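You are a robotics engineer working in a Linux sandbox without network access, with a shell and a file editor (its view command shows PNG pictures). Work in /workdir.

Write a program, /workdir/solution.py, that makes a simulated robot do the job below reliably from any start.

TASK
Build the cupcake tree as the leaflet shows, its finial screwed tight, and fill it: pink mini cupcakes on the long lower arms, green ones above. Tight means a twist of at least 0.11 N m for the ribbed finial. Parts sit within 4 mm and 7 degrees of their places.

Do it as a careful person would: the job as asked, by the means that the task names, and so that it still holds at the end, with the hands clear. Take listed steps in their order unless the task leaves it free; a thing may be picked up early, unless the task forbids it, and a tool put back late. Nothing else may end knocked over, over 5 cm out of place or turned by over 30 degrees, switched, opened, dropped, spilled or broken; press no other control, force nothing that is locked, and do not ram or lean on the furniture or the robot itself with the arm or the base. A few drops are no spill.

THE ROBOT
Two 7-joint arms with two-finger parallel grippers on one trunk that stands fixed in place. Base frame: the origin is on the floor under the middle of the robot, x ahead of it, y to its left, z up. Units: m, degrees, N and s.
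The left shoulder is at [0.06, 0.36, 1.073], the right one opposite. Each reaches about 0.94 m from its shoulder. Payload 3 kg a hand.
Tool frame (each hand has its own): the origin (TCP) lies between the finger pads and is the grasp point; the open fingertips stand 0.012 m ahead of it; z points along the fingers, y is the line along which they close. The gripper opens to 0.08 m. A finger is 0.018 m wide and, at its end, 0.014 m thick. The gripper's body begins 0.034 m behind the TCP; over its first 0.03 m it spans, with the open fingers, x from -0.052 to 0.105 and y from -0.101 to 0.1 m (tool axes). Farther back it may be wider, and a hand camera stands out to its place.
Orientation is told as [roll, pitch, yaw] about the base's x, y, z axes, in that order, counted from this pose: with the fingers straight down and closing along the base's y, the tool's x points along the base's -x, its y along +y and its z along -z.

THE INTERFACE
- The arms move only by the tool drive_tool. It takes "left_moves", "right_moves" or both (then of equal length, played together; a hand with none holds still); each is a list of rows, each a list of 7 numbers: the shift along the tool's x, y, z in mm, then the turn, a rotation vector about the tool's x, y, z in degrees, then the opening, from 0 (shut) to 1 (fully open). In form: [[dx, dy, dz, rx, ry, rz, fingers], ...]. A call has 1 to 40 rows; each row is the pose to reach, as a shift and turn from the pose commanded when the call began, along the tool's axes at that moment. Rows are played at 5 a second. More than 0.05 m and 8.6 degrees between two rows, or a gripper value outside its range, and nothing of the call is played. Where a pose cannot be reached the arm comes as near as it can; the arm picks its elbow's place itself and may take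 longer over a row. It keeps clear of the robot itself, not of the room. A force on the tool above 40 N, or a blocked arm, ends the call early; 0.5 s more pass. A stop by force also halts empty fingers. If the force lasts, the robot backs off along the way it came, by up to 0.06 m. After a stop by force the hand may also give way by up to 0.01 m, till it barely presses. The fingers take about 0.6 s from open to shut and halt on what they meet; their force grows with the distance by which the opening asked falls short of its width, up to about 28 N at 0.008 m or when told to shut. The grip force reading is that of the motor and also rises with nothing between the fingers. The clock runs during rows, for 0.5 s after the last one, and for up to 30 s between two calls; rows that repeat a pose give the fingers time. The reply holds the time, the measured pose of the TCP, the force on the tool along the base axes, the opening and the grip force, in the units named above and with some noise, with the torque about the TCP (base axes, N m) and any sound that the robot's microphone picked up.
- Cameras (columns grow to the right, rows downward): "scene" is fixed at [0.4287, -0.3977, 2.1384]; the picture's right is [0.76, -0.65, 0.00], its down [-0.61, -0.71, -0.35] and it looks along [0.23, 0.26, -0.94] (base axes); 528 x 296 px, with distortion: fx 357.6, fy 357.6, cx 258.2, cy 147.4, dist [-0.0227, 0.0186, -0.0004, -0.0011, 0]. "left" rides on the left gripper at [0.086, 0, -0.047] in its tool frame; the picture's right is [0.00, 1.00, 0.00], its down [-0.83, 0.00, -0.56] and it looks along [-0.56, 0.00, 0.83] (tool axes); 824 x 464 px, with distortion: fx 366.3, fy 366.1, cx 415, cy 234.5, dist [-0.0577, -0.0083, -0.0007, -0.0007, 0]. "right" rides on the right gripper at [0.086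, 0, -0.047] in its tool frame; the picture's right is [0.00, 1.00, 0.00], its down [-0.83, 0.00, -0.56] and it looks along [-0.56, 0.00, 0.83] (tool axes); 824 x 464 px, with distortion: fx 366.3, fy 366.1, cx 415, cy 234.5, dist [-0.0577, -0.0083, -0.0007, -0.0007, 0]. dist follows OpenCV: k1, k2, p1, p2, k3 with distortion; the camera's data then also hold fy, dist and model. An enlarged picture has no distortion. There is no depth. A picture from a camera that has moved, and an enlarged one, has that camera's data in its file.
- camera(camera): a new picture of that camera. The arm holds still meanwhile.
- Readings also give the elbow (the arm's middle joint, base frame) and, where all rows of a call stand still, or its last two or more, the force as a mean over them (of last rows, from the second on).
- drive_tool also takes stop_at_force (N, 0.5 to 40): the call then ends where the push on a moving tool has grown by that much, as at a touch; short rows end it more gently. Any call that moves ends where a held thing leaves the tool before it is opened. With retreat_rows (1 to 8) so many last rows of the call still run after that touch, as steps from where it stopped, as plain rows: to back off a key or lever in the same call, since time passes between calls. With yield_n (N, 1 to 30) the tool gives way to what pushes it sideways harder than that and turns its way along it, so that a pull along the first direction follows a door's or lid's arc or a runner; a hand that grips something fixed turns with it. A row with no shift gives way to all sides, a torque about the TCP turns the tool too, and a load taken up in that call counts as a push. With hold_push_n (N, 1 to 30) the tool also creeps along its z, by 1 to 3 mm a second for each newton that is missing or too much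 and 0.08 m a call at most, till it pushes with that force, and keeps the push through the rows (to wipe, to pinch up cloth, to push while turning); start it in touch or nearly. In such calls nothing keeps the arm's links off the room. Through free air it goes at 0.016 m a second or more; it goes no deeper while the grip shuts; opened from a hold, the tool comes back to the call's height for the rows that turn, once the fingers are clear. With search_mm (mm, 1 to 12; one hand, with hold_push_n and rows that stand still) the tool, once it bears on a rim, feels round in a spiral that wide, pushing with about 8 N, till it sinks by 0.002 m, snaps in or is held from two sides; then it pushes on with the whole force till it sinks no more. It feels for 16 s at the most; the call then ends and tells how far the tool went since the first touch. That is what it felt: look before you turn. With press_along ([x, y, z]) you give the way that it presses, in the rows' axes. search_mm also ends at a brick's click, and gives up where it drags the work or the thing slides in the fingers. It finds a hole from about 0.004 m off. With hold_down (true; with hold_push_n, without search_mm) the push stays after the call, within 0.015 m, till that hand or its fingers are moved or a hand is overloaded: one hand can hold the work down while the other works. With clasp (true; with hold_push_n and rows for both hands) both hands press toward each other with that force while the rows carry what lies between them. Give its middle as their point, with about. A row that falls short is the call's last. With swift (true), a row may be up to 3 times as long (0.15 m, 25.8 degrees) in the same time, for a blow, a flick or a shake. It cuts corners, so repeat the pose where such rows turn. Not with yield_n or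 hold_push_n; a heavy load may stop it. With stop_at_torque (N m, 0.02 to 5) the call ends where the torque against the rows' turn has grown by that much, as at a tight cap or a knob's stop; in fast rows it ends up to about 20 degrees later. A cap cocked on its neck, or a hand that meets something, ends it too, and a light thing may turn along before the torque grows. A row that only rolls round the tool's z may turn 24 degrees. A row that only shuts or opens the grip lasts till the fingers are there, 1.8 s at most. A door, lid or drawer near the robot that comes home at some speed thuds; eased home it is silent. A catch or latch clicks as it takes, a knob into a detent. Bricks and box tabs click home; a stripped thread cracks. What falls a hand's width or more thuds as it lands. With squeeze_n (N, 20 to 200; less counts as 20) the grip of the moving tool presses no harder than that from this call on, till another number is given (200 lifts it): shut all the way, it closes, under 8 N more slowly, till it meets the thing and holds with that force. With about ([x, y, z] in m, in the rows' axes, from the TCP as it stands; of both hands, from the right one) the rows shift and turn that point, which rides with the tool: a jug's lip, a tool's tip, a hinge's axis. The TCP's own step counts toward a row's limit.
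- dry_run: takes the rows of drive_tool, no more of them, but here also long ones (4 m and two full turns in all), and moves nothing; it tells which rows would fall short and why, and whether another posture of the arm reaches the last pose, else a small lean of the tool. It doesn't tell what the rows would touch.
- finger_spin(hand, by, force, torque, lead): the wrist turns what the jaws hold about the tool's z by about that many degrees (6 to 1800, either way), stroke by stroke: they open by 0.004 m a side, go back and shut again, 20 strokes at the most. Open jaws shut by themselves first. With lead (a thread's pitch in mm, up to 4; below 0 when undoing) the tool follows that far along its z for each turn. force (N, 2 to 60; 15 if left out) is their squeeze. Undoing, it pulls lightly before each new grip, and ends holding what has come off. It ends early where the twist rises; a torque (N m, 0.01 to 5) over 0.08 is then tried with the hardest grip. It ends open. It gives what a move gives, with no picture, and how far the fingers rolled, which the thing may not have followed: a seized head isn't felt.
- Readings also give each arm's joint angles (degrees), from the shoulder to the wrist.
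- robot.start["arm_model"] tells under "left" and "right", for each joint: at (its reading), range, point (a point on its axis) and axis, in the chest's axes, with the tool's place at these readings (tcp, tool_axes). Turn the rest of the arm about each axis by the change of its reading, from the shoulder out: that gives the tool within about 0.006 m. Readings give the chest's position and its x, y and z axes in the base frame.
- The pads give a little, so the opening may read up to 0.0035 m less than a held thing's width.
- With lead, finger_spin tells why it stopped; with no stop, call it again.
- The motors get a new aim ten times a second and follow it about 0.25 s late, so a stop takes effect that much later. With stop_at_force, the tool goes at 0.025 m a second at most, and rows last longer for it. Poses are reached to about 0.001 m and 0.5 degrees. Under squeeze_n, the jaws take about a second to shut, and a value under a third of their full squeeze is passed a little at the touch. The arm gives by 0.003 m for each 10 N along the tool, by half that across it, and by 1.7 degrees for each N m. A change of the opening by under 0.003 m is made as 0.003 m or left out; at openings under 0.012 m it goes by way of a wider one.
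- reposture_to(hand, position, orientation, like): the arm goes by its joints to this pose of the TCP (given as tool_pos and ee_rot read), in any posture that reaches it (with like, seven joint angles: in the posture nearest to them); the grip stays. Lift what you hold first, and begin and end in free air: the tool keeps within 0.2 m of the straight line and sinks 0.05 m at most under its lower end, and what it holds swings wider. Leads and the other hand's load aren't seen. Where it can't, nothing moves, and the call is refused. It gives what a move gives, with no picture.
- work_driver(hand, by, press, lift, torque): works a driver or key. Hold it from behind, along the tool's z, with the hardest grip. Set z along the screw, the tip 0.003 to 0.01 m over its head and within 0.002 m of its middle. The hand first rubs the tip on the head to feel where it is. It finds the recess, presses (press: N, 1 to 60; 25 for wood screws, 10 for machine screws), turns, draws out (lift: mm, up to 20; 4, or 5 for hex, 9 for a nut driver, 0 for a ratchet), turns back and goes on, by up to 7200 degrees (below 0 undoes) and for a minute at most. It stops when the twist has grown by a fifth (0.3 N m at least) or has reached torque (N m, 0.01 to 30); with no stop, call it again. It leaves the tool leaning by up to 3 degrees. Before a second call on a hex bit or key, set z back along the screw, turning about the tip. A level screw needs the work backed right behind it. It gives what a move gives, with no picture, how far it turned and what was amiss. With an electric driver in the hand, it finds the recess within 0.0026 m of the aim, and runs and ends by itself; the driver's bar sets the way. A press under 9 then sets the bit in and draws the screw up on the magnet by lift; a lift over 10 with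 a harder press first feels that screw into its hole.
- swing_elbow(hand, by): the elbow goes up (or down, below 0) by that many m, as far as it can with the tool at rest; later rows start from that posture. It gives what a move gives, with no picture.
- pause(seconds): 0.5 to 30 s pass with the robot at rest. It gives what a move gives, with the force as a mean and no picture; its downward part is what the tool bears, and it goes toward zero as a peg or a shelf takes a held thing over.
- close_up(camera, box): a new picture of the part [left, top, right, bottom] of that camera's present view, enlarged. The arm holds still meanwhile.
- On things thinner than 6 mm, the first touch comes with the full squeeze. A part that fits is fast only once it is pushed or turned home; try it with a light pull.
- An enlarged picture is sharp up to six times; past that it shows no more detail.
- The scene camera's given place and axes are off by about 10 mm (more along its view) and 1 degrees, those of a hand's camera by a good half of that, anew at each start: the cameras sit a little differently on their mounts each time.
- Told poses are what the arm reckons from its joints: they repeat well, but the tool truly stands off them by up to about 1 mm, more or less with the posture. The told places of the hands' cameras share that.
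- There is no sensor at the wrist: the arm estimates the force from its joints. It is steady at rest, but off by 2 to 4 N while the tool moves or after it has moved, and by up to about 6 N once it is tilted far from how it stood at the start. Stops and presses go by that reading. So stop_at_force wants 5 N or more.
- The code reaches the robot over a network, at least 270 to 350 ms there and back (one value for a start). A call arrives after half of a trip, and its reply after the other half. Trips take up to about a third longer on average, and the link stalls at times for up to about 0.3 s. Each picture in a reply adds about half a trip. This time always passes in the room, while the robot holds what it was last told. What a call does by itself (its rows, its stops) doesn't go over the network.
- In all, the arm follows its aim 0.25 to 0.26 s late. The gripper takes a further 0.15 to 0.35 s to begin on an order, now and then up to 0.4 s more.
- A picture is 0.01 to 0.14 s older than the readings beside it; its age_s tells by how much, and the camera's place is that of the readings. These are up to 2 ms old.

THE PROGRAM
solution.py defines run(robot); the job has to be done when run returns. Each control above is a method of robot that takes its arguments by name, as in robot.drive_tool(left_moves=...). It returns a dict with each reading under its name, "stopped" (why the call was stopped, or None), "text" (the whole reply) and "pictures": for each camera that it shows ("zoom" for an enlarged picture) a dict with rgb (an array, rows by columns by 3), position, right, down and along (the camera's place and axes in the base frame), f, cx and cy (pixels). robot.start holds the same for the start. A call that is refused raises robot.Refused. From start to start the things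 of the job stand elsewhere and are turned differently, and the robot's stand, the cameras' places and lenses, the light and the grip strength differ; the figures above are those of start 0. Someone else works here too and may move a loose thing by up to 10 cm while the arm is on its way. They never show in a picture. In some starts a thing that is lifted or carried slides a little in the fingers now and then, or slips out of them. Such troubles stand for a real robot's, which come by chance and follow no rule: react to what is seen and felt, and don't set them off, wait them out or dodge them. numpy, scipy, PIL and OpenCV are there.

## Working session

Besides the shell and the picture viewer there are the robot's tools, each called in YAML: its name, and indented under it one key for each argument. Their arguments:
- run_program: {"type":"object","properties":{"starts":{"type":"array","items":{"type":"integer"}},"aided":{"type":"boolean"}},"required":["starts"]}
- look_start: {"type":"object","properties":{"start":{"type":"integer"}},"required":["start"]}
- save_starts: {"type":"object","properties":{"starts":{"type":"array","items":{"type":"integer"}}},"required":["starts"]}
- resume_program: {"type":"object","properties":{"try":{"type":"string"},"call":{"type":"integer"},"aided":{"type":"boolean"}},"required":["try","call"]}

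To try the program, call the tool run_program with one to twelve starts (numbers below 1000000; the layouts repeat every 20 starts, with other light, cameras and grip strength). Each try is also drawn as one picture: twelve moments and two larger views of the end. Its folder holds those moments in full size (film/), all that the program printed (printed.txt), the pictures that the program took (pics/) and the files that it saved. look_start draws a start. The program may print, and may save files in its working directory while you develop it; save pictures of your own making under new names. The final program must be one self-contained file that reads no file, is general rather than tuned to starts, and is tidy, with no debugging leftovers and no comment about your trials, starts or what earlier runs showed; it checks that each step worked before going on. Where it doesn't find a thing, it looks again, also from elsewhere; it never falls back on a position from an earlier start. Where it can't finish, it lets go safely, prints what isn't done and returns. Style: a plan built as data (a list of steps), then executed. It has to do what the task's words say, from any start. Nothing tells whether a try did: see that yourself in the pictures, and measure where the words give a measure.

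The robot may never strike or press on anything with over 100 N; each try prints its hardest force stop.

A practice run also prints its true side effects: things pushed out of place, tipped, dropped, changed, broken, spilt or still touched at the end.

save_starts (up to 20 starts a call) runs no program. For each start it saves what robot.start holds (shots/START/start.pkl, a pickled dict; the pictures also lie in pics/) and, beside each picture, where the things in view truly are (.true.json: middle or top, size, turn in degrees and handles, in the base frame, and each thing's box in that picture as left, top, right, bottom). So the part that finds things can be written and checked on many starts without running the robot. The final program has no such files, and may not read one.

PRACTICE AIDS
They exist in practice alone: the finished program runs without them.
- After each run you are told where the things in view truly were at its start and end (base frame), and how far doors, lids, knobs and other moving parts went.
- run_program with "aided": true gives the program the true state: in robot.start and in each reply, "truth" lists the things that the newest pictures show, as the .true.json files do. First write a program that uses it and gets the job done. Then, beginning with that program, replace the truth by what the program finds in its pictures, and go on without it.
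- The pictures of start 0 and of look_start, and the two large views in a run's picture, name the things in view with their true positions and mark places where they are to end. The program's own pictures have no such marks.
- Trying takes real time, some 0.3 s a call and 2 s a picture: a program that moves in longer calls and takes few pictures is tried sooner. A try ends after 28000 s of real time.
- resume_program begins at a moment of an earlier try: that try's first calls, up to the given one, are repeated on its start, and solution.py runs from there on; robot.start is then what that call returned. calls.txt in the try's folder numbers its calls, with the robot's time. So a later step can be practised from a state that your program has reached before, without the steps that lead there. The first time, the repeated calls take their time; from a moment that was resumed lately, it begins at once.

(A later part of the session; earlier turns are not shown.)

```bash
cd /workdir; cat src/a_shapes.py
```

```text
"""Builds the cupcake tree, screws its finial tight and fills it with cupcakes.

Parts are found by fitting their edges and colours to the pictures of the hand cameras, which are
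calibrated first. Hands, grips and routes are chosen for reach and clearance. PLAN lists the steps.

Poses are 4x4 matrices in the base frame. A hand's frame has its origin at the TCP, z from the
fingers up to the wrist, y along the jaws' travel and the camera on the side of -x.
"""
from contextlib import suppress
from copy import copy
from dataclasses import dataclass
from itertools import dropwhile, permutations, product
from typing import NamedTuple

import cv2
import numpy as np
from numpy.linalg import inv, norm
from scipy.optimize import least_squares
from scipy.spatial import ConvexHull, cKDTree
from scipy.spatial.transform import Rotation

MM, DEGREE = 0.001, np.pi / 180
UP = np.array([0.0, 0.0, 1.0])


class Trouble(Exception):
    """Something did not turn out as planned."""


class Missing(Trouble):
    def __init__(self, part):
        super().__init__(f"a {part.kind.name} is not where it should be")
        self.part = part


# ---------------------------------------------------------------- poses

def frame(x=0.0, y=0.0, z=0.0, yaw=0.0, pitch=0.0):
    c, s, cp, sp = (f(a * DEGREE) for a in (yaw, pitch) for f in (np.cos, np.sin))
    return np.array([[c * cp, -s, c * sp, x], [s * cp, c, s * sp, y], [-sp, 0, cp, z], [0, 0, 0, 1]])


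def motion(steps):
    """The poses for rows of a shift and a rotation vector."""
    steps = np.asarray(steps, float)
    poses = np.zeros(steps.shape[:-1] + (4, 4))
    poses[..., :3, :3] = Rotation.from_rotvec(steps[..., 3:]).as_matrix()
    poses[..., :3, 3], poses[..., 3, 3] = steps[..., :3], 1
    return poses


def step_of(pose):
    return np.r_[pose[:3, 3], Rotation.from_matrix(pose[:3, :3]).as_rotvec()]


def spread(x, y, z, roll, pitch, yaw):
    """How far a pose may be off, from mm and degrees."""
    return np.array([x * MM, y * MM, z * MM, roll * DEGREE, pitch * DEGREE, yaw * DEGREE])


def turned(pose, vectors):
    return vectors @ np.swapaxes(pose[..., :3, :3], -1, -2)


def carried(pose, points):
    return turned(pose, points) + pose[..., None, :3, 3] if np.ndim(points) > 1 else (pose @ [*points, 1])[..., :3]


def raised(poses, heights):
    lift = np.zeros_like(poses)
    lift[..., 2, 3] = 1
    return poses + np.multiply.outer(heights, lift)


def heading(poses):
    return np.arctan2(-poses[..., 0, 1], poses[..., 1, 1]) / DEGREE


def tilt(poses):
    return np.arccos(np.clip(poses[..., 2, 2], -1, 1)) / DEGREE


def gap(pose, other):
    """How far two poses are apart; a degree counts as a millimetre."""
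    return norm(step_of(inv(pose) @ other) / spread(1, 1, 1, 1, 1, 1)) * MM


def upright(pose, point=(0, 0, 0)):
    """The pose stood up straight about a point of it."""
    return frame(*carried(pose, point), yaw=heading(pose)) @ frame(*-np.array(point))


def wrapped(angle, period=360):
    return (angle + period / 2) % period - period / 2


def unit(vectors):
    return vectors / (norm(vectors, axis=-1, keepdims=True) + 1e-12)


# ---------------------------------------------------------------- the kit (shapes are given in mm)

# An edge point is a row: place, tangent, the normals of its two faces, and when it shows.
NEVER, OUTLINE, VALLEY, RIDGE = range(4)


def ring(radius, z, count=12, x=0, phase=0):
    angles = phase * DEGREE + np.linspace(0, 2 * np.pi, count, endpoint=False)
    return np.c_[x + radius * np.cos(angles), radius * np.sin(angles), np.full(count, z)]


def hexagon(width, z):
    return ring(width / np.sqrt(3), z, 6, phase=30)


def edge_rows(places, tangents, normal, other_normal, shows):
    columns = np.broadcast_arrays(places * MM, unit(tangents), unit(normal), unit(other_normal))
    return np.c_[np.hstack(columns), np.full(len(places), shows)]


def lathe(*profile, x=0):
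    """The rings of a round body from its profile of (radius, height, shows), from the top down."""
    rows = []
    for (r0, z0, _), (r, z, shows), (r1, z1, _) in zip(profile, profile[1:], profile[2:]):
        out = ring(1, 0, int(np.clip(3 * r, 16, 72)))
        rows.append(edge_rows(r * out + (x, 0, z), np.cross(UP, out), (z0 - z) * out + (r - r0) * UP,
                              (z - z1) * out + (r1 - r) * UP, shows))
    return np.vstack(rows)


def line(start, end, normal, other_normal, shows, spacing):
    shares = np.linspace(0.15, 0.85, max(3, int(norm(end - start) / spacing)))[:, None]
    return edge_rows(start + shares * (end - start), end - start, normal, other_normal, shows)


def solid(corners, shows, spacing):
    """The edges of the convex body with these corners."""
    hull = ConvexHull(corners)
    normals = hull.equations[:, :3]
    return np.vstack([line(*hull.points[np.delete(hull.simplices[i], k)], normals[i], normals[j], shows, spacing)
                      for i, neighbours in enumerate(hull.neighbors) for k, j in enumerate(neighbours)
                      if i < j and normals[i] @ normals[j] < 0.999])


def block(xs, ys, zs):
    return np.array([(x, y, z) for x in xs for y in ys for z in zs], float)


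def hole(corners):
    return np.vstack([line(a, b, UP, UP, RIDGE, 1.6) for a, b in zip(corners, np.roll(corners, 1, axis=0))])


def grips(point, yaws, pitches):
    return np.array([frame(*np.array(point) * MM, yaw, pitch) for pitch in pitches for yaw in yaws])


@dataclass(eq=False)
class Kind:
    name: str
    edges: np.ndarray
    colours: list       # (colour, whether it is there, points); the first is the one to look for
    mark: tuple         # the point that cameras aim at
    size: float         # the radius of a close-up
    symmetry: float     # the turn after which it fits its seat again
    grips: np.ndarray   # the hand's poses in the part's frame
    opening: float      # the jaws' width before gripping
    width: float        # and while they hold it
    rest: float = 0.0   # the origin's height over the mat, in the kit
    sunk: float = 0.0   # its lowest point that shows when it stands
    hover: float = 0.055  # the lift that frees it, and from where the hand sees it
    soft: bool = False
    more_grips: np.ndarray = None  # a wider choice, for a part that has fallen or been moved
    holder: tuple = None  # the radius and height of what it stands on in the kit
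    tilts: tuple = ()   # how it may be pitched when it has fallen
    certain: tuple = (0.35, 0.85)  # how well edges and colours must agree where it is searched for
    underside: list = ()  # the colours that show when its top is turned away
    clear: float = 0.8  # how well its edges agree when no other pose need be tried

    def __post_init__(self):
        self.mark = np.array(self.mark) * MM
        self.colours, self.underside = ([(colour, there, np.vstack(points) * MM) for colour, there, *points in side]
                                        for side in (self.colours, self.underside))
        _, chosen = np.unique(np.round(self.edges[:, :3] / 0.007), axis=0, return_index=True)
        self.hull = self.edges[chosen, :3]

    @property
    def rolls(self):
        return self.symmetry < 30

    def upsets(self, pose):
        """Guesses and spans for a part that was taken to have this pose, but may have turned or tipped."""
        if not self.tilts:
            return [(pose, spread(7, 7, 1, 0.3, 0.3, self.symmetry / 2))]
        pivot = self.mark if tilt(pose) > TOPPLED else self.colours[0][2].mean(0)
        guesses = [frame(*carried(pose, pivot), heading(pose) + turn, pitch) @ frame(*-pivot)
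                   for pitch in self.tilts for turn in (range(0, 360, 30) if self.rolls and pitch else [0])]
        guesses = [raised(guess, carried(pose - guess, self.mark)[2]) for guess in guesses]
        return [(guesses[0], spread(9, 9, 12, 1, 1, 8))] + [(guess, spread(8, 9, 12, 14, 10, 8)) for guess in guesses]

    def gripped(self, grip):
        """The kind as the camera sees it past the fingers that hold it."""
        def shows(points):
            x, y, z = carried(inv(grip), points[:, :3]).T
            return (x < -0.009) | (z < -0.014) | (abs(y) < self.width / 2 - 0.002)

        seen = copy(self)
        seen.edges, seen.sunk = self.edges[shows(self.edges)], -np.inf
        seen.edges[:, :2] *= SQUEEZED if self.soft else 1
        seen.colours = [(colour, there, points[shows(points)]) for colour, there, points in self.colours
                        if shows(points).any()]
        return seen


AXIS = (0, 0, NEVER)
POCKET_RADIUS, HUB_HEIGHT, CUP_FLOOR = 21, 80, 11.2
SQUEEZED = 0.96  # how wide a soft part is between the jaws
TOPPLED = 40     # the tilt from which a round part lies on its side

FOOT = Kind(
    "foot",
    np.vstack([lathe((0, 40, NEVER), (19, 40, RIDGE), (19, 10, VALLEY), (75, 9, OUTLINE), (75, 0, OUTLINE), AXIS),
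               hole(hexagon(16.6, 40))]),
    [("brass", True, ring(14, 40)), ("pale", True, ring(48, 10, 24), ring(68, 10, 24)),
     ("pale", False, ring(86, 5, 24))],
    mark=(0, 0, 40), size=0.03, symmetry=60, grips=grips((0, 0, 30), range(0, 360, 10), (0, -8, -14)),
    opening=0.06, width=0.037)

POST = Kind(
    "post",
    np.vstack([solid(np.vstack([hexagon(16, 34), hexagon(16, 185), hexagon(10, 192)]), RIDGE, 5),
               solid(np.vstack([hexagon(16, 0), hexagon(16, 20)]), OUTLINE, 2),
               lathe((0, 34, NEVER), (14, 34, RIDGE), (14, 28, OUTLINE), (0, 28, NEVER)),
               lathe((0, 208, NEVER), (3, 208, OUTLINE), (4, 206.5, OUTLINE), (4, 192, NEVER))]),
    [("brass", True, ring(12, 33)), ("brass", False, ring(22, 30)), ("pale", True, ring(18, 25)),
     ("brass", False, block([0], [0], range(50, 150, 10)))],
    mark=(0, 0, 30), size=0.2, symmetry=60, grips=grips((0, 0, 182), range(30, 390, 60), (0, -8, -15)),
    opening=0.036, width=0.016, rest=0.004, sunk=0.028, holder=(22, 28), certain=(0.45, 0.5))

POCKETS = [frame(yaw=yaw) @ frame(x=POCKET_RADIUS) for yaw in (0, 120, 240)]
HUB = Kind(
    "hub",
    np.vstack([lathe((0, 80, NEVER), (29, 80, RIDGE), (29, 54, NEVER), (13, 40, NEVER), (13, 0, NEVER), AXIS),
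               hole(hexagon(16.6, 80))]
              + [hole(carried(pocket, ring(8.4 / np.sqrt(2), 80, 4, phase=45))) for pocket in POCKETS]),
    [("pale", True, ring(14, 80), ring(27, 80)), ("pale", False, ring(38, 80, 24))],
    mark=(0, 0, 80), size=0.036, symmetry=120, grips=grips((0, 0, 79), range(0, 360, 5), (0,)),
    opening=0.074, width=0.0565, holder=(7, 22))


def arm_kind(name, length, hold, leans, hover):
    """An arm: its origin is where the peg meets the bar, and the cup lies along x."""
    bar, peg = (solid(block((-4, end), (-4, 4), heights), OUTLINE, 2)
                for end, heights in ((length - 22, (0, 8)), (4, (-24, 0))))
    edges = np.vstack([
        lathe((0, CUP_FLOOR, NEVER), (17.5, CUP_FLOOR, VALLEY), (21.5, 20.3, RIDGE), (23.6, 20.3, RIDGE),
              (19.5, 8, NEVER), (0, 8, NEVER), x=length),
        bar[abs(bar[:, 3]) > 0.5], peg[abs(peg[:, 5]) > 0.5],
        *(line(*block([x], (-3.8, 3.8), [z]), np.array([-1, 0, -0.2]), facing * UP, shows, 0.6)
          for x, z, facing, shows in ((length - 20.3, 8, 1, VALLEY), (-3.8, 7.8, 1, RIDGE), (-4, 0.2, 1, VALLEY),
                                      (-3.8, -23.8, -1, RIDGE)))])
    along = range(2, length - 26, 3)
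    colours = [("brass", True, ring(8, 15, x=length), ring(19, 19, x=length)),
               ("brass", False, ring(31, 20, x=length, phase=15)), ("brass", False, block((-15, -19, -23), [0], [6])),
               ("brass", True, block(along, [0], [6])), ("brass", True, block(along[:4], [0], [6])),
               ("brass", False, block(along[:5], (-11, 11), [6]))]
    return Kind(name, edges, colours, mark=(length, 0, 20.3), size=0.035, symmetry=360,
                grips=np.r_[grips(hold, [0], leans), grips(hold, [180], -np.array(leans))],
                more_grips=grips(np.subtract(hold, (0, 0, 2)), (0, 180), range(-35, 36, 5)),
                opening=0.018, width=0.0072, rest=0.03, hover=hover, tilts=(8, 22, 36, 50),
                certain=(0.48, 0.85))


LONG_ARM = arm_kind("long arm", 90, (48, 0, 12.5), (0, 5), hover=0.055)
SHORT_ARM = arm_kind("short arm", 50, (13.5, 0, 14.5), (0, -10), hover=0.08)

FINIAL = Kind(
    "finial",
    lathe((0, 36.5, NEVER), (10, 36.5, RIDGE), (14.6, 30.5, RIDGE), (14.6, 16, OUTLINE), (9, 12, NEVER),
          (9, 8, NEVER), (13, 4.3, OUTLINE), (13, 0, OUTLINE), AXIS),
    [("brass", True, ring(5, 36), ring(11, 30), ring(9, 16)), ("brass", False, ring(24, 24))],
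    mark=(0, 0, 22), size=0.026, symmetry=15, grips=grips((0, 0, 27), range(0, 360, 15), (0,)),
    more_grips=grips((0, 0, 25), range(0, 360, 15), range(-30, 31, 10)), opening=0.046, width=0.028,
    tilts=(0, 88), clear=0.5)


def cupcake_kind(colour):
    paper = solid(np.vstack([ring(22.6, 22.3, 36), ring(16.3, 0, 36)]), OUTLINE, 2)
    edges = np.vstack([lathe((0, 49, NEVER), (4, 49, NEVER), (8, 43, NEVER), (21, 23.5, VALLEY), (22.6, 23.5, NEVER),
                             (16.3, 0, OUTLINE), AXIS),
                       lathe((22.4, 30, NEVER), (22.4, 22.3, VALLEY), (0, 16, NEVER)),
                       lathe(AXIS, (14, 39, NEVER), AXIS), paper[abs(paper[:, 5]) > 0.5]])
    colours = [(colour, True, ring(5, 42), ring(13, 31)), (colour, False, ring(26, 30))]
    return Kind(colour + " cupcake", edges, colours, mark=(0, 0, 24), size=0.032, symmetry=5,
                grips=grips((0, 0, 24.5), range(0, 360, 5), (0, 8, -8, 15)), opening=0.056, width=0.0427, soft=True,
                more_grips=grips((0, 0, 25.5), range(0, 360, 10), range(-24, 25, 8)), tilts=(0, 74, 107, 130),
                underside=[("paper", True, ring(5, 3), ring(12, 9)), ("paper", False, ring(30, 14))],
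                certain=(0.42, 0.85), clear=0.62)


PINK, GREEN = cupcake_kind("pink"), cupcake_kind("green")


class Step(NamedTuple):
    """Parts of one kind go onto the parts that an earlier step has placed."""
    name: str
    kind: Kind
    base: str           # the earlier step
    seats: list         # the parts' poses in the frame of each base
    depth: float        # the way down from the first touch to the seat
    stop: float = 0.0   # where the hand stops on that way; from there the part slides or is screwed down
    screw: bool = False


POCKET_SEATS = [frame(yaw=yaw) @ frame(POCKET_RADIUS * MM, 0, HUB_HEIGHT * MM) for yaw in (0, 120, 240)]
PLAN = [
    Step("foot", FOOT, None, [frame()], depth=0.002),
    Step("post", POST, "foot", [frame(z=0.012)], depth=0.028),
    Step("lower hub", HUB, "post", [frame(z=0.034)], depth=0.174, stop=0.068),
    Step("long arms", LONG_ARM, "lower hub", POCKET_SEATS, depth=0.024),
    Step("upper hub", HUB, "lower hub", [frame(z=HUB_HEIGHT * MM, yaw=60)], depth=0.094),
    Step("short arms", SHORT_ARM, "upper hub", POCKET_SEATS, depth=0.024),
    Step("finial", FINIAL, "upper hub", [frame(z=HUB_HEIGHT * MM)], depth=0.014, stop=0.01, screw=True),
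    Step("pink cupcakes", PINK, "long arms", [frame(0.09, 0, CUP_FLOOR * MM)], depth=0.01),
    Step("green cupcakes", GREEN, "short arms", [frame(0.05, 0, CUP_FLOOR * MM)], depth=0.01),
]
KIT = {FOOT: 1, HUB: 2, PINK: 3, GREEN: 3, LONG_ARM: 3, SHORT_ARM: 3, POST: 1, FINIAL: 1}
THREAD_PITCH_MM, FINIAL_TORQUE = 1.25, 0.18
APPROACH = 0.012  # how far over its first touch a part is carried


def lacking(kind, parts):
    return KIT[kind] - sum(part.kind is kind for part in parts)


@dataclass(eq=False)
class Part:
    kind: Kind
    pose: np.ndarray
    seat: tuple = None   # (the step's name, the seat's number) once it is on the tree

    @property
    def mark(self):
        return carried(self.pose, self.kind.mark)

    @property
    def points(self):
        return carried(self.pose, self.kind.hull)

    @property
    def lies(self):
        """Whether it has rolled onto its side."""
        return self.kind.rolls and tilt(self.pose) > TOPPLED

    def overlaps(self, other):
        return np.mean(cKDTree(other.points).query(self.points)[0] < 0.006) > 0.2
```

```bash
cd /workdir; cat src/b_vision.py
```

```text
# ---------------------------------------------------------------- pictures

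# Colours as (log red/green, log blue/green), counted from white.
MAT_TINT = np.array([-0.14, 0.15])
PALETTE = [("mat", *MAT_TINT), ("pale", 0.0, 0.0), ("pale", 0.04, -0.08), ("pink", 0.39, 0.11),
           ("green", -0.19, -0.46), ("wood", 0.13, -0.26), ("wood", 0.19, -0.36), ("paper", 0.32, -0.17),
           ("brass", 0.22, -0.62), ("brass", 0.08, -0.5), ("brass", 0.0, -0.36), ("brass", 0.4, -1.0)]
BLUR_STEP = 1.5
FARTHEST = 0.93  # how far ahead a part can be reached


def tints(image):
    logs = np.log(image + 2)
    return logs[..., [0, 2]] - logs[..., [1]]


def white_of(picture):
    """The camera's colour cast, from the mat as the bluest thing in view."""
    tint = tints(cv2.blur(picture["rgb"].astype(np.float32), (7, 7))).reshape(-1, 2)
    blueness = tint[:, 1] - tint[:, 0]
    return np.median(tint[blueness > np.quantile(blueness, 0.97) - 0.1], axis=0) - MAT_TINT


def told_pose(picture):
    pose = np.eye(4)
    pose[:3, :3] = Rotation.from_matrix(np.c_[picture["right"], picture["down"], picture["along"]]).as_matrix()
    pose[:3, 3] = picture["position"]
    return pose


class Lens:
    def __init__(self, picture, pose):
        self.pose = pose
        self.size = np.array(picture["rgb"].shape[1::-1])
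        self.focal = np.array([picture["f"], picture.get("fy") or picture["f"]])
        self.middle = np.array([picture["cx"], picture["cy"]])
        self.dist = np.zeros(5) if picture.get("dist") is None else np.array(picture["dist"], float)

    def project(self, points):
        local = (points - self.pose[:3, 3]) @ self.pose[:3, :3]
        x, y = np.moveaxis(local[..., :2] / np.maximum(local[..., 2:], 0.005), -1, 0)
        k1, k2, p1, p2, k3 = self.dist
        r2 = np.minimum(x * x + y * y, 2.5)
        gain = 1 + r2 * (k1 + r2 * (k2 + r2 * k3)) + 2 * (p1 * y + p2 * x)
        return np.stack([x * gain + p2 * r2, y * gain + p1 * r2], -1) * self.focal + self.middle

    def on_plane(self, pixels, heights):
        flat = (np.asarray(pixels, float) - self.middle) / self.focal
        flat = cv2.undistortPoints(flat[:, None], np.eye(3), self.dist)[:, 0]
        rays = turned(self.pose, np.c_[flat, np.ones(len(flat))])
        return self.pose[:3, 3] + rays * ((heights - self.pose[2, 3]) / np.minimum(rays[:, 2], -0.05))[:, None]

    def inside(self, pixels, border=3):
        return ((pixels > border) & (pixels < self.size - 1 - border)).all(-1)

    def scale(self, point):
        """Pixels to the metre at that point."""
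        return self.focal[0] / max(0.02, (point - self.pose[:3, 3]) @ self.pose[:3, 2])

    def apart(self, pixels, point):
        """How far beside the point the pixels' rays pass."""
        return norm(pixels - self.project(point), axis=-1) / self.scale(point)


def evolve(rate, trials, random):
    """The best row of numbers that grows from these trials; rate takes trials and the round's number."""
    for level in range(8):
        best = trials[np.argsort(-rate(trials, level))[:40]]
        one, two, three = best[random.integers(len(best), size=(3, 400))]
        trials = np.r_[best, one + 0.6 * (two - three) + random.normal(0, 0.12 * 0.6 ** level, one.shape)]
    return best[0]


class Fit(NamedTuple):
    pose: np.ndarray
    edges: float    # the share of the edge points in view that lie on an edge of the picture
    colours: float  # how well the colours agree, from 0 to 1

    @property
    def good(self):
        return self.edges > 0.35 and self.colours > 0.5


class View(Lens):
    """A picture in which parts are searched for and measured."""

    def __init__(self, picture, fix, white):
        self.told = told_pose(picture)
        super().__init__(picture, self.told @ fix)
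        self.random = np.random.default_rng(0)
        self.image = cv2.GaussianBlur(picture["rgb"].astype(np.float32), (0, 0), 1.0)
        tint = tints(self.image) - white.astype(np.float32)
        nearest = np.argmin([(tint[..., 0] - red) ** 2 + (tint[..., 1] - blue) ** 2 for _, red, blue in PALETTE], 0)
        names = np.array([entry[0] for entry in PALETTE])
        self.masks = {name: (names == name)[nearest] for name in names}
        dx, dy = (cv2.Sobel(self.image, -1, *order) / 8 for order in ((1, 0), (0, 1)))
        tensor = np.dstack([(dx * dx - dy * dy).sum(2), 2 * (dx * dy).sum(2)])
        tensor /= (dx * dx + dy * dy).sum(2, keepdims=True) + 16
        self.tensors = [cv2.GaussianBlur(tensor, (0, 0), BLUR_STEP ** level) for level in range(8)]

    def at(self, image, pixels):
        columns, rows = np.moveaxis(np.clip(pixels + 0.5, 0, self.size - 1).astype(int), -1, 0)
        return image[rows, columns]

    def agreement(self, colours, poses):
        """For each of the colours, the share of its points that agree."""
        scores = []
        for colour, there, points in colours:
            pixels = self.project(carried(poses, points))
            scores.append(np.where(self.inside(pixels), self.at(self.masks[colour], pixels) == there, 0.6).mean(-1))
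        return 0.03 + 0.97 * np.array(scores)

    def colour_scores(self, kind, poses):
        scores = self.agreement(kind.colours, poses)
        if not kind.underside:
            return scores
        facing = (unit(self.pose[:3, 3] - poses[..., :3, 3]) * poses[..., :3, 2]).sum(-1)
        return np.minimum(np.where(facing > -0.1, scores, 1),
                          np.where(facing < 0.3, self.agreement(kind.underside, poses), 1))

    def showing(self, edges, pose):
        """The edge points that the camera can see."""
        sight = carried(inv(pose), self.pose[:3, 3]) - edges[:, :3]
        one, other = ((sight * edges[:, k:k + 3]).sum(1) > 0 for k in (6, 9))
        return edges[np.choose(edges[:, 12].astype(int), [one & ~one, one ^ other, one & other, one | other])]

    def trace(self, edges, poses):
        """Where the edge points fall in the picture, and the directions across them."""
        pixels = self.project(carried(poses, edges[:, :3]))
        along = unit(self.project(carried(poses, edges[:, :3] + 1e-4 * edges[:, 3:6])) - pixels)
        return pixels, along[..., ::-1] * (-1, 1)

    def edge_score(self, edges, poses, blur):
        pixels, across = self.trace(edges, poses)
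        tensor = self.tensors[int(np.clip(np.log(blur) / np.log(BLUR_STEP), 0, len(self.tensors) - 1))]
        straight, slanted = np.moveaxis(self.at(tensor, pixels), -1, 0)
        x, y = np.moveaxis(across, -1, 0)
        strength = straight * (x * x - y * y) + 2 * slanted * x * y
        return (np.sqrt(np.maximum(strength, 0)) * self.inside(pixels)).mean(-1)

    def nearest_edges(self, pixels, across, reach):
        """The strongest edge within reach across each point, and its strength."""
        offsets = np.arange(-reach - 2, reach + 3)
        lines = pixels[:, None] + across[:, None] * offsets[:, None]
        profile = np.mean([cv2.remap(self.image, (lines + side * across[:, None, ::-1] * (-1, 1)).astype(np.float32),
                                     None, cv2.INTER_LINEAR, borderMode=cv2.BORDER_REPLICATE)
                           for side in (-3, -1.5, 0, 1.5, 3)], axis=0)
        slope = norm(profile[:, 2:] - profile[:, :-2], axis=2) / 2
        before, here, after = slope[:, :-2], slope[:, 1:-1], slope[:, 2:]
        offsets = offsets[2:-2]
        peaks = here * (here >= before) * (here >= after)
        best = np.arange(len(pixels)), (peaks * np.exp(-2 * (offsets / reach) ** 2)).argmax(1)
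        finer = 0.5 * (before - after)[best] / np.minimum((before + after - 2 * here)[best], -1e-6)
        strength = np.clip((peaks[best] - 1) / 3, 0, 1) * self.inside(pixels)
        return pixels + across * (offsets[best[1]] + np.clip(finer, -1, 1))[:, None], strength

    def locate(self, kind, guess, span, pivot=None):
        """Fits a part that lies within span of the guess, as counted in the pivot's frame."""
        pivot = guess @ frame(*kind.mark) if pivot is None else pivot
        edges = kind.edges[kind.edges[:, 2] >= kind.sunk - 1e-6]
        scale = self.scale(carried(guess, kind.mark))

        def posed(shares):
            return pivot @ motion(shares * span) @ (inv(pivot) @ guess)

        coarse = self.showing(edges, guess)
        coarse = coarse[self.inside(self.project(carried(guess, coarse[:, :3])), -20)]
        if len(coarse) < 20:
            return Fit(guess, 0.0, 0.0)
        coarse = coarse[self.random.permutation(len(coarse))[:120]]

        def rate(trials, level):
            poses = posed(trials)
            scores = self.edge_score(coarse, poses, 0.2 * span[:3].max() * scale * 0.7 ** level)
            return scores * (0.5 + self.colour_scores(kind, poses).mean(0)) * (1 - 0.02 * (trials ** 2).sum(1))

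        trials = self.random.uniform(-1, 1, (1200, 6)) * self.random.uniform(0.2, 1.2, (1200, 1))
        shares = evolve(rate, trials, self.random)
        for reach in (8, 6, 4, 3):
            visible = self.showing(edges, posed(shares))
            pixels, across = self.trace(visible, posed(shares))
            targets, strength = self.nearest_edges(pixels, across, reach)

            def misfit(trial):
                return ((self.project(carried(posed(trial), visible[:, :3])) - targets) * across).sum(1)

            def cost(trial):
                errors = misfit(trial) / (reach / 4)
                return np.r_[strength * np.sign(errors) * np.sqrt(np.log1p(errors ** 2)), 3 * trial]

            shares = least_squares(cost, shares, max_nfev=10).x
        on_edge = strength @ (abs(misfit(shares)) < max(1.0, 0.25 * MM * scale)) / max(30, self.inside(pixels).sum())
        return Fit(posed(shares), on_edge, self.colour_scores(kind, posed(shares))[0])

    def best_fit(self, kind, attempts, pivot=None, lead=0.1):
        """The fit for the first guess and span, unless a later one is better by the lead."""
        best = self.locate(kind, *attempts[0], pivot)
        for guess, span in attempts[1:]:
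            if not best.good or best.edges < kind.clear:
                fit = self.locate(kind, guess, span, pivot)
                if fit.good and (not best.good or fit.edges > best.edges + lead):
                    best = fit
        return best

    def shows(self, part):
        """Whether the part is seen where it is thought to be."""
        fit = self.locate(part.kind, part.pose, spread(5, 5, 2, 1, 1, 5))
        return fit.good and fit.colours > 0.7 and norm(carried(fit.pose, part.kind.mark) - part.mark) < 0.005

    def without(self, parts):
        """The view with the colours of these parts blotted out."""
        blots = np.zeros(self.image.shape[:2], np.uint8)
        for part in parts:
            outline = cv2.convexHull(np.clip(self.project(part.points), -2000, 2000).astype(np.int32))
            cv2.polylines(cv2.fillConvexPoly(blots, outline, 1), [outline], True, 1, 4)
        view = copy(self)
        view.masks = {colour: mask & (blots == 0) for colour, mask in self.masks.items()}
        return view

    def spots(self, colour, heights):
        """A random point at each height that has this colour in the picture."""
        pixels = np.argwhere(self.masks[colour])[:, ::-1]
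        if not len(pixels):
            return np.zeros((0, 3))
        return self.on_plane(pixels[self.random.integers(len(pixels), size=len(heights))], heights)

    def search(self, kind, count, floor, floor_span, known=()):
        """Fits of about count parts that stand on the mat where no known part is seen."""
        colour, _, (key, *_) = kind.colours[0]
        heights = floor + kind.rest + key[2] + self.random.uniform(-floor_span, floor_span, 12000)
        places = self.without(known).spots(colour, heights)
        if not len(places):
            return []
        poses = self.scattered(places, 0) @ frame(*-key)
        marks = self.project(carried(poses, kind.mark))
        scores = self.colour_scores(kind, poses).prod(0) * self.inside(marks, 20)
        span = spread(7, 7, min(25, floor_span / MM), 0.5, 0.5, 8 if kind.symmetry == 360 else kind.symmetry / 2)
        fits = []
        for _ in range(count + 6):
            if scores.max() < 0.01 or len(fits) > count + 1:
                break
            spot = carried(poses[scores.argmax()], kind.mark)
            scores[self.apart(marks, spot) < 0.025] = 0
            guesses = self.scattered(np.tile(spot, (2500, 1)), 0.003) @ frame(*-kind.mark)
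            agreement = self.colour_scores(kind, guesses).prod(0)
            if agreement.max() > 0.2:
                fit = self.locate(kind, guesses[agreement.argmax()], span)
                fit = fit._replace(colours=self.colour_scores(kind, fit.pose).prod() ** 0.4)
                fits += [fit] if fit.edges > kind.certain[0] and fit.colours > kind.certain[1] else []
        return fits

    def scattered(self, places, scatter):
        """Upright poses about these places, turned at random."""
        steps = np.c_[places, np.zeros((len(places), 2)), self.random.uniform(-np.pi, np.pi, len(places))]
        steps[:, :2] += self.random.normal(0, scatter, (len(places), 2))
        return motion(steps)


def take_stock(views, floor, floor_span, known):
    """The standing parts of the kit that the views show besides the known ones."""
    def trust(fit, view):
        mark = carried(fit.pose, kind.mark)
        return fit.edges * fit.colours ** 2 * view.scale(mark) / norm(view.pose[:3, 3] - mark)

    parts = list(known)
    for kind in KIT:
        sightings = [(fit, view) for view in views if lacking(kind, parts)
                     for fit in view.search(kind, lacking(kind, parts), floor, floor_span, parts)]
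        for fit, view in sorted(sightings, key=lambda sighting: -trust(*sighting)):
            part = Part(kind, fit.pose)
            if lacking(kind, parts) and not any(view.apart(view.project(other.mark), part.mark) < 0.025
                                                or part.overlaps(other) for other in parts):
                parts.append(part)
    return parts[len(known):]


def find_fallen(views, kind, floor, known):
    """The part of this kind that lies askew, if the colours of all the views together show one."""
    views, random = [view.without(known) for view in views], np.random.default_rng(0)
    span, pitches = spread(15, 15, 15, 10, 25, 90), [pitch * DEGREE for pitch in kind.tilts if pitch]

    def posed(trials):
        steps = trials * span
        steps[:, 2] = np.clip(steps[:, 2], floor, floor + 0.06)
        steps[:, 4] = np.clip(steps[:, 4], min(pitches), max(pitches))
        poses = motion(steps * (1, 1, 1, 0, 0, 0))
        poses[:, :3, :3] = Rotation.from_euler("xyz", steps[:, 3:]).as_matrix()
        return poses @ frame(*-kind.mark)

    def rate(trials, _=0):
        poses = posed(trials)
        return np.mean([view.colour_scores(kind, poses).prod(0) * view.inside(view.project(carried(poses, kind.mark)))
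                        for view in views], 0) / (1 + 0.1 * trials[:, 3] ** 2)

    places = np.vstack([view.spots(colour, floor + random.uniform(0, 0.06, 2000))
                        for view in views for colour, *_ in kind.colours[:1] + kind.underside[:1]])
    places = places[places[:, 0] < FARTHEST]
    if not len(places):
        return []
    angles = random.uniform((-span[3], min(pitches), -np.pi), (span[3], max(pitches), np.pi), (len(places), 3))
    best = evolve(rate, np.c_[places, angles] / span, random)
    best = evolve(rate, best + random.uniform(-1, 1, (3000, 6)) * (1, 1, 1, 1, 1, 2), random)[None]
    return [Part(kind, pose) for pose in posed(best)[rate(best) > 0.15]]


def adjust_camera(sightings, part):
    """From the told poses of a camera and the part's poses in it: its fix, the part's pose and the misfit."""
    points = part.kind.hull[norm(part.kind.hull - part.kind.mark, axis=1) < 0.04]
    standing = upright(part.pose, part.kind.mark) @ frame(*part.kind.mark)

    def unpack(shares):
        return (motion(shares[:6] * spread(6, 6, 6, 0.6, 0.6, 0.6)),
                standing @ motion(shares[6:] * spread(20, 20, 20, 0.5, 0.5, 20)) @ frame(*-part.kind.mark))

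    def misfit(shares):
        fix, pose = unpack(shares)
        pairs = [(carried(inv(told @ fix) @ pose, points), carried(seen, points)) for told, seen in sightings]
        return np.ravel([here[:, :2] * there[:, 2:] / here[:, 2:] - there[:, :2] for here, there in pairs])

    weight = 1 / (0.1 * MM * np.sqrt(len(points)))
    shares = least_squares(lambda trial: np.r_[weight * misfit(trial), trial], np.zeros(12)).x
    return *unpack(shares), np.sqrt(np.mean(misfit(shares) ** 2))
```

```bash
cd /workdir; cat src/c_hand.py
```

```text
# ---------------------------------------------------------------- the hands

TOOL = np.diag([-1.0, 1, -1, 1])
CAMERA = frame(-0.0857, 0, 0.0476, pitch=-34.21) @ np.diag([1.0, 1, -1, 1])[:, [1, 0, 2, 3]]
FULL_OPENING, JAW_STEP, ROWS_PER_CALL = 0.08, 0.0028, 21
WRIST_HEIGHT, WRIST_OFFSET, WRIST_WIDTH, WRIST_RADIUS, STRETCH = 0.207, 0.088, 0.075, 0.055, 0.719
ROLL_MIDDLE, ROLL_RANGE, INWARD_LEAN = -45, 156, 38
LIGHT_SQUEEZE = 0.25  # between the grip force of empty jaws and that of a pinch


class Hand:
    def __init__(self, robot, side):
        self.robot, self.side, self.readings = robot, side, robot.start
        self.sign = 1 if side == "left" else -1
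        self.shoulder = np.array(robot.start["chest position"]) + (0.06, 0.36 * self.sign, 0)
        self.home = frame(*self.shoulder + (0.36, 0.09 * self.sign, 0))
        self.optics = robot.start["pictures"][side]
        self.aim = told_pose(self.optics) @ inv(CAMERA)
        self.bias = self.aim[:3, 3] - self.reading("tool_pos")
        self.opening = min(FULL_OPENING, self.width)
        self.fix = np.eye(4)  # from the camera's told pose to its true one
        self.white = white_of(self.optics)
        self.load = None      # the part between the jaws
        self.grip = None      # the hand's pose in that part's frame
        self.source = None    # the hand's pose when it took the part

    def reading(self, name):
        return np.array(self.readings[f"{self.side}_{name}"])

    @property
    def width(self):
        return float(self.reading("gripper_width"))

    @property
    def pose(self):
        pose = frame(*self.reading("tool_pos") + self.bias)
        pose[:3, :3] = Rotation.from_euler("xyz", self.reading("ee_rot"), degrees=True).as_matrix()
        return pose

    def bearing(self, poses):
        return np.arctan2(poses[..., 1, 3] - self.shoulder[1], poses[..., 0, 3] - self.shoulder[0]) / DEGREE

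    def roll(self, poses):
        """The last joint's angle from the middle of its range."""
        return wrapped(self.sign * (heading(poses) - self.bearing(poses)) - ROLL_MIDDLE)

    def wrist(self, poses):
        """The wrist's middle, and the direction along its axle to the side where the forearm joins it."""
        axis = poses[..., :3, 2]
        top = poses[..., :3, 3] + WRIST_HEIGHT * axis
        outward = (top - self.shoulder) * (1, 1, 0)
        outward = unit(outward - axis * (outward * axis).sum(-1, keepdims=True))
        return top - WRIST_OFFSET * outward, self.sign * np.cross(outward, axis)

    def stretch_left(self, poses):
        return STRETCH - norm(self.wrist(poses)[0] - self.shoulder, axis=-1)

    def wrist_gap(self, poses, cloud):
        middle, along = self.wrist(poses)
        return cKDTree(cloud).query([middle, middle + WRIST_WIDTH * along])[0].min(0) - WRIST_RADIUS

    def reach(self, poses):
        """How far the arm is from its limits; a degree of the wrist counts as a millimetre."""
        inward = unit((self.shoulder - poses[..., :3, 3]) * (1, 1, 0))
        lean = np.arcsin((inward * poses[..., :3, 2]).sum(-1)) / DEGREE
        angle_left = np.minimum(ROLL_RANGE - abs(self.roll(poses)), INWARD_LEAN - lean)
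        return np.minimum(self.stretch_left(poses), angle_left * MM)

    def drawn_in(self, pose):
        """The pose, moved toward the shoulder if it is out of reach."""
        inward = unit((self.shoulder - pose[:3, 3]) * (1, 1, 0))
        return frame(*inward * max(0.0, 1.1 * (0.008 - self.stretch_left(pose)))) @ pose

    def glide(self, start, end, stride):
        """The poses of a straight move that turns the way that the wrist can."""
        turn = self.sign * (self.roll(end) - self.roll(start)) + self.bearing(end) - self.bearing(start)
        shift = end[:3, 3] - start[:3, 3]
        lean, last_lean = (step_of(inv(upright(pose)) @ pose) for pose in (start, end))
        count = int(max(norm(shift) / stride, np.hypot(turn, norm(last_lean - lean) / DEGREE) / 7.8)) + 1
        return [frame(*start[:3, 3] + share * shift, heading(start) + share * turn)
                @ motion(lean + share * (last_lean - lean)) for share in np.arange(1, count + 1) / count]

    def drive(self, poses, **options):
        """Plays the poses as rows, and tells why the arm stopped early if it did."""
        for first in range(0, len(poses), ROWS_PER_CALL):
            batch = poses[first:first + ROWS_PER_CALL]
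            rows = [[*step_of(TOOL @ inv(self.aim) @ pose @ TOOL) / spread(1, 1, 1, 1, 1, 1),
                     self.opening / FULL_OPENING] for pose in batch]
            self.readings = self.robot.drive_tool(**{self.side + "_moves": np.array(rows).tolist()}, **options)
            if self.readings["stopped"]:
                self.aim = self.pose
                return self.readings["stopped"]
            self.aim = batch[-1]
        return None

    def follow(self, poses):
        stopped = self.drive(poses)
        if stopped or gap(self.pose, poses[-1]) > 0.012:
            self.aim = self.pose
            raise Trouble(f"the {self.side} hand did not get where it should: {stopped or 'out of reach'}")

    def go(self, pose, stride=0.02):
        self.follow(self.glide(self.aim, pose, stride))

    def settle(self, pose):
        """Goes to a pose close by, and takes out the error with which the arm follows."""
        for _ in range(3):
            self.aim = self.pose
            self.go(pose)
            if norm(self.pose[:2, 3] - pose[:2, 3]) < 0.5 * MM:
                break

    def feel(self, pose, force):
        """Moves slowly toward the pose, and tells whether it met something."""
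        stopped = self.drive(self.glide(self.aim, pose, 0.02), stop_at_force=force)
        if stopped and "left the tool" in stopped:
            raise Trouble(f"the {self.side} hand lost what it held")
        return bool(stopped)

    def set_jaws(self, width, rows=3):
        self.opening = width
        self.drive([self.aim] * rows)

    def pinch(self, width):
        """Closes lightly on a soft part.

        Jaws that halt short of the opening asked go on to squeeze hard. So they close to just clear of the
        part, and are then asked for a little less than their shortest step, which takes them past their aim.
        """
        self.set_jaws(width + JAW_STEP, rows=1)
        for share in (0.83, 0.92):
            if self.width > width + JAW_STEP / 2:
                self.set_jaws(self.width - share * JAW_STEP, rows=1)
        self.opening = self.width + 0.5 * MM

    def holds_load(self):
        if not self.load.kind.soft:
            return self.width > self.load.kind.width / 2
        return np.mean([self.robot.pause(seconds=0.5)[f"{self.side}_gripper_force"] for _ in range(6)]) > LIGHT_SQUEEZE

    def tighten(self):
        """Screws for some turns, and tells whether the twist rose to the finial's torque."""
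        self.readings = self.robot.finger_spin(hand=self.side, by=1800, force=20, torque=FINIAL_TORQUE,
                                               lead=THREAD_PITCH_MM)
        self.aim, self.opening = self.pose, self.width
        return "rose to the torque" in self.readings["text"]

    def view(self):
        return View(self.robot.camera(camera=self.side)["pictures"][self.side], self.fix, self.white)

    def close_up(self, point, radius):
        lens = Lens(self.optics, self.pose @ CAMERA @ self.fix)
        share = max(1 / 6, 2 * radius * lens.scale(point) / lens.size[1])
        if share > 0.8:
            return self.view()
        half = share * lens.size / 2
        middle = np.clip(lens.project(point), half, lens.size - half)
        box = np.round(np.r_[middle - half, middle + half]).astype(int).tolist()
        return View(self.robot.close_up(camera=self.side, box=box)["pictures"]["zoom"], self.fix, self.white)
```

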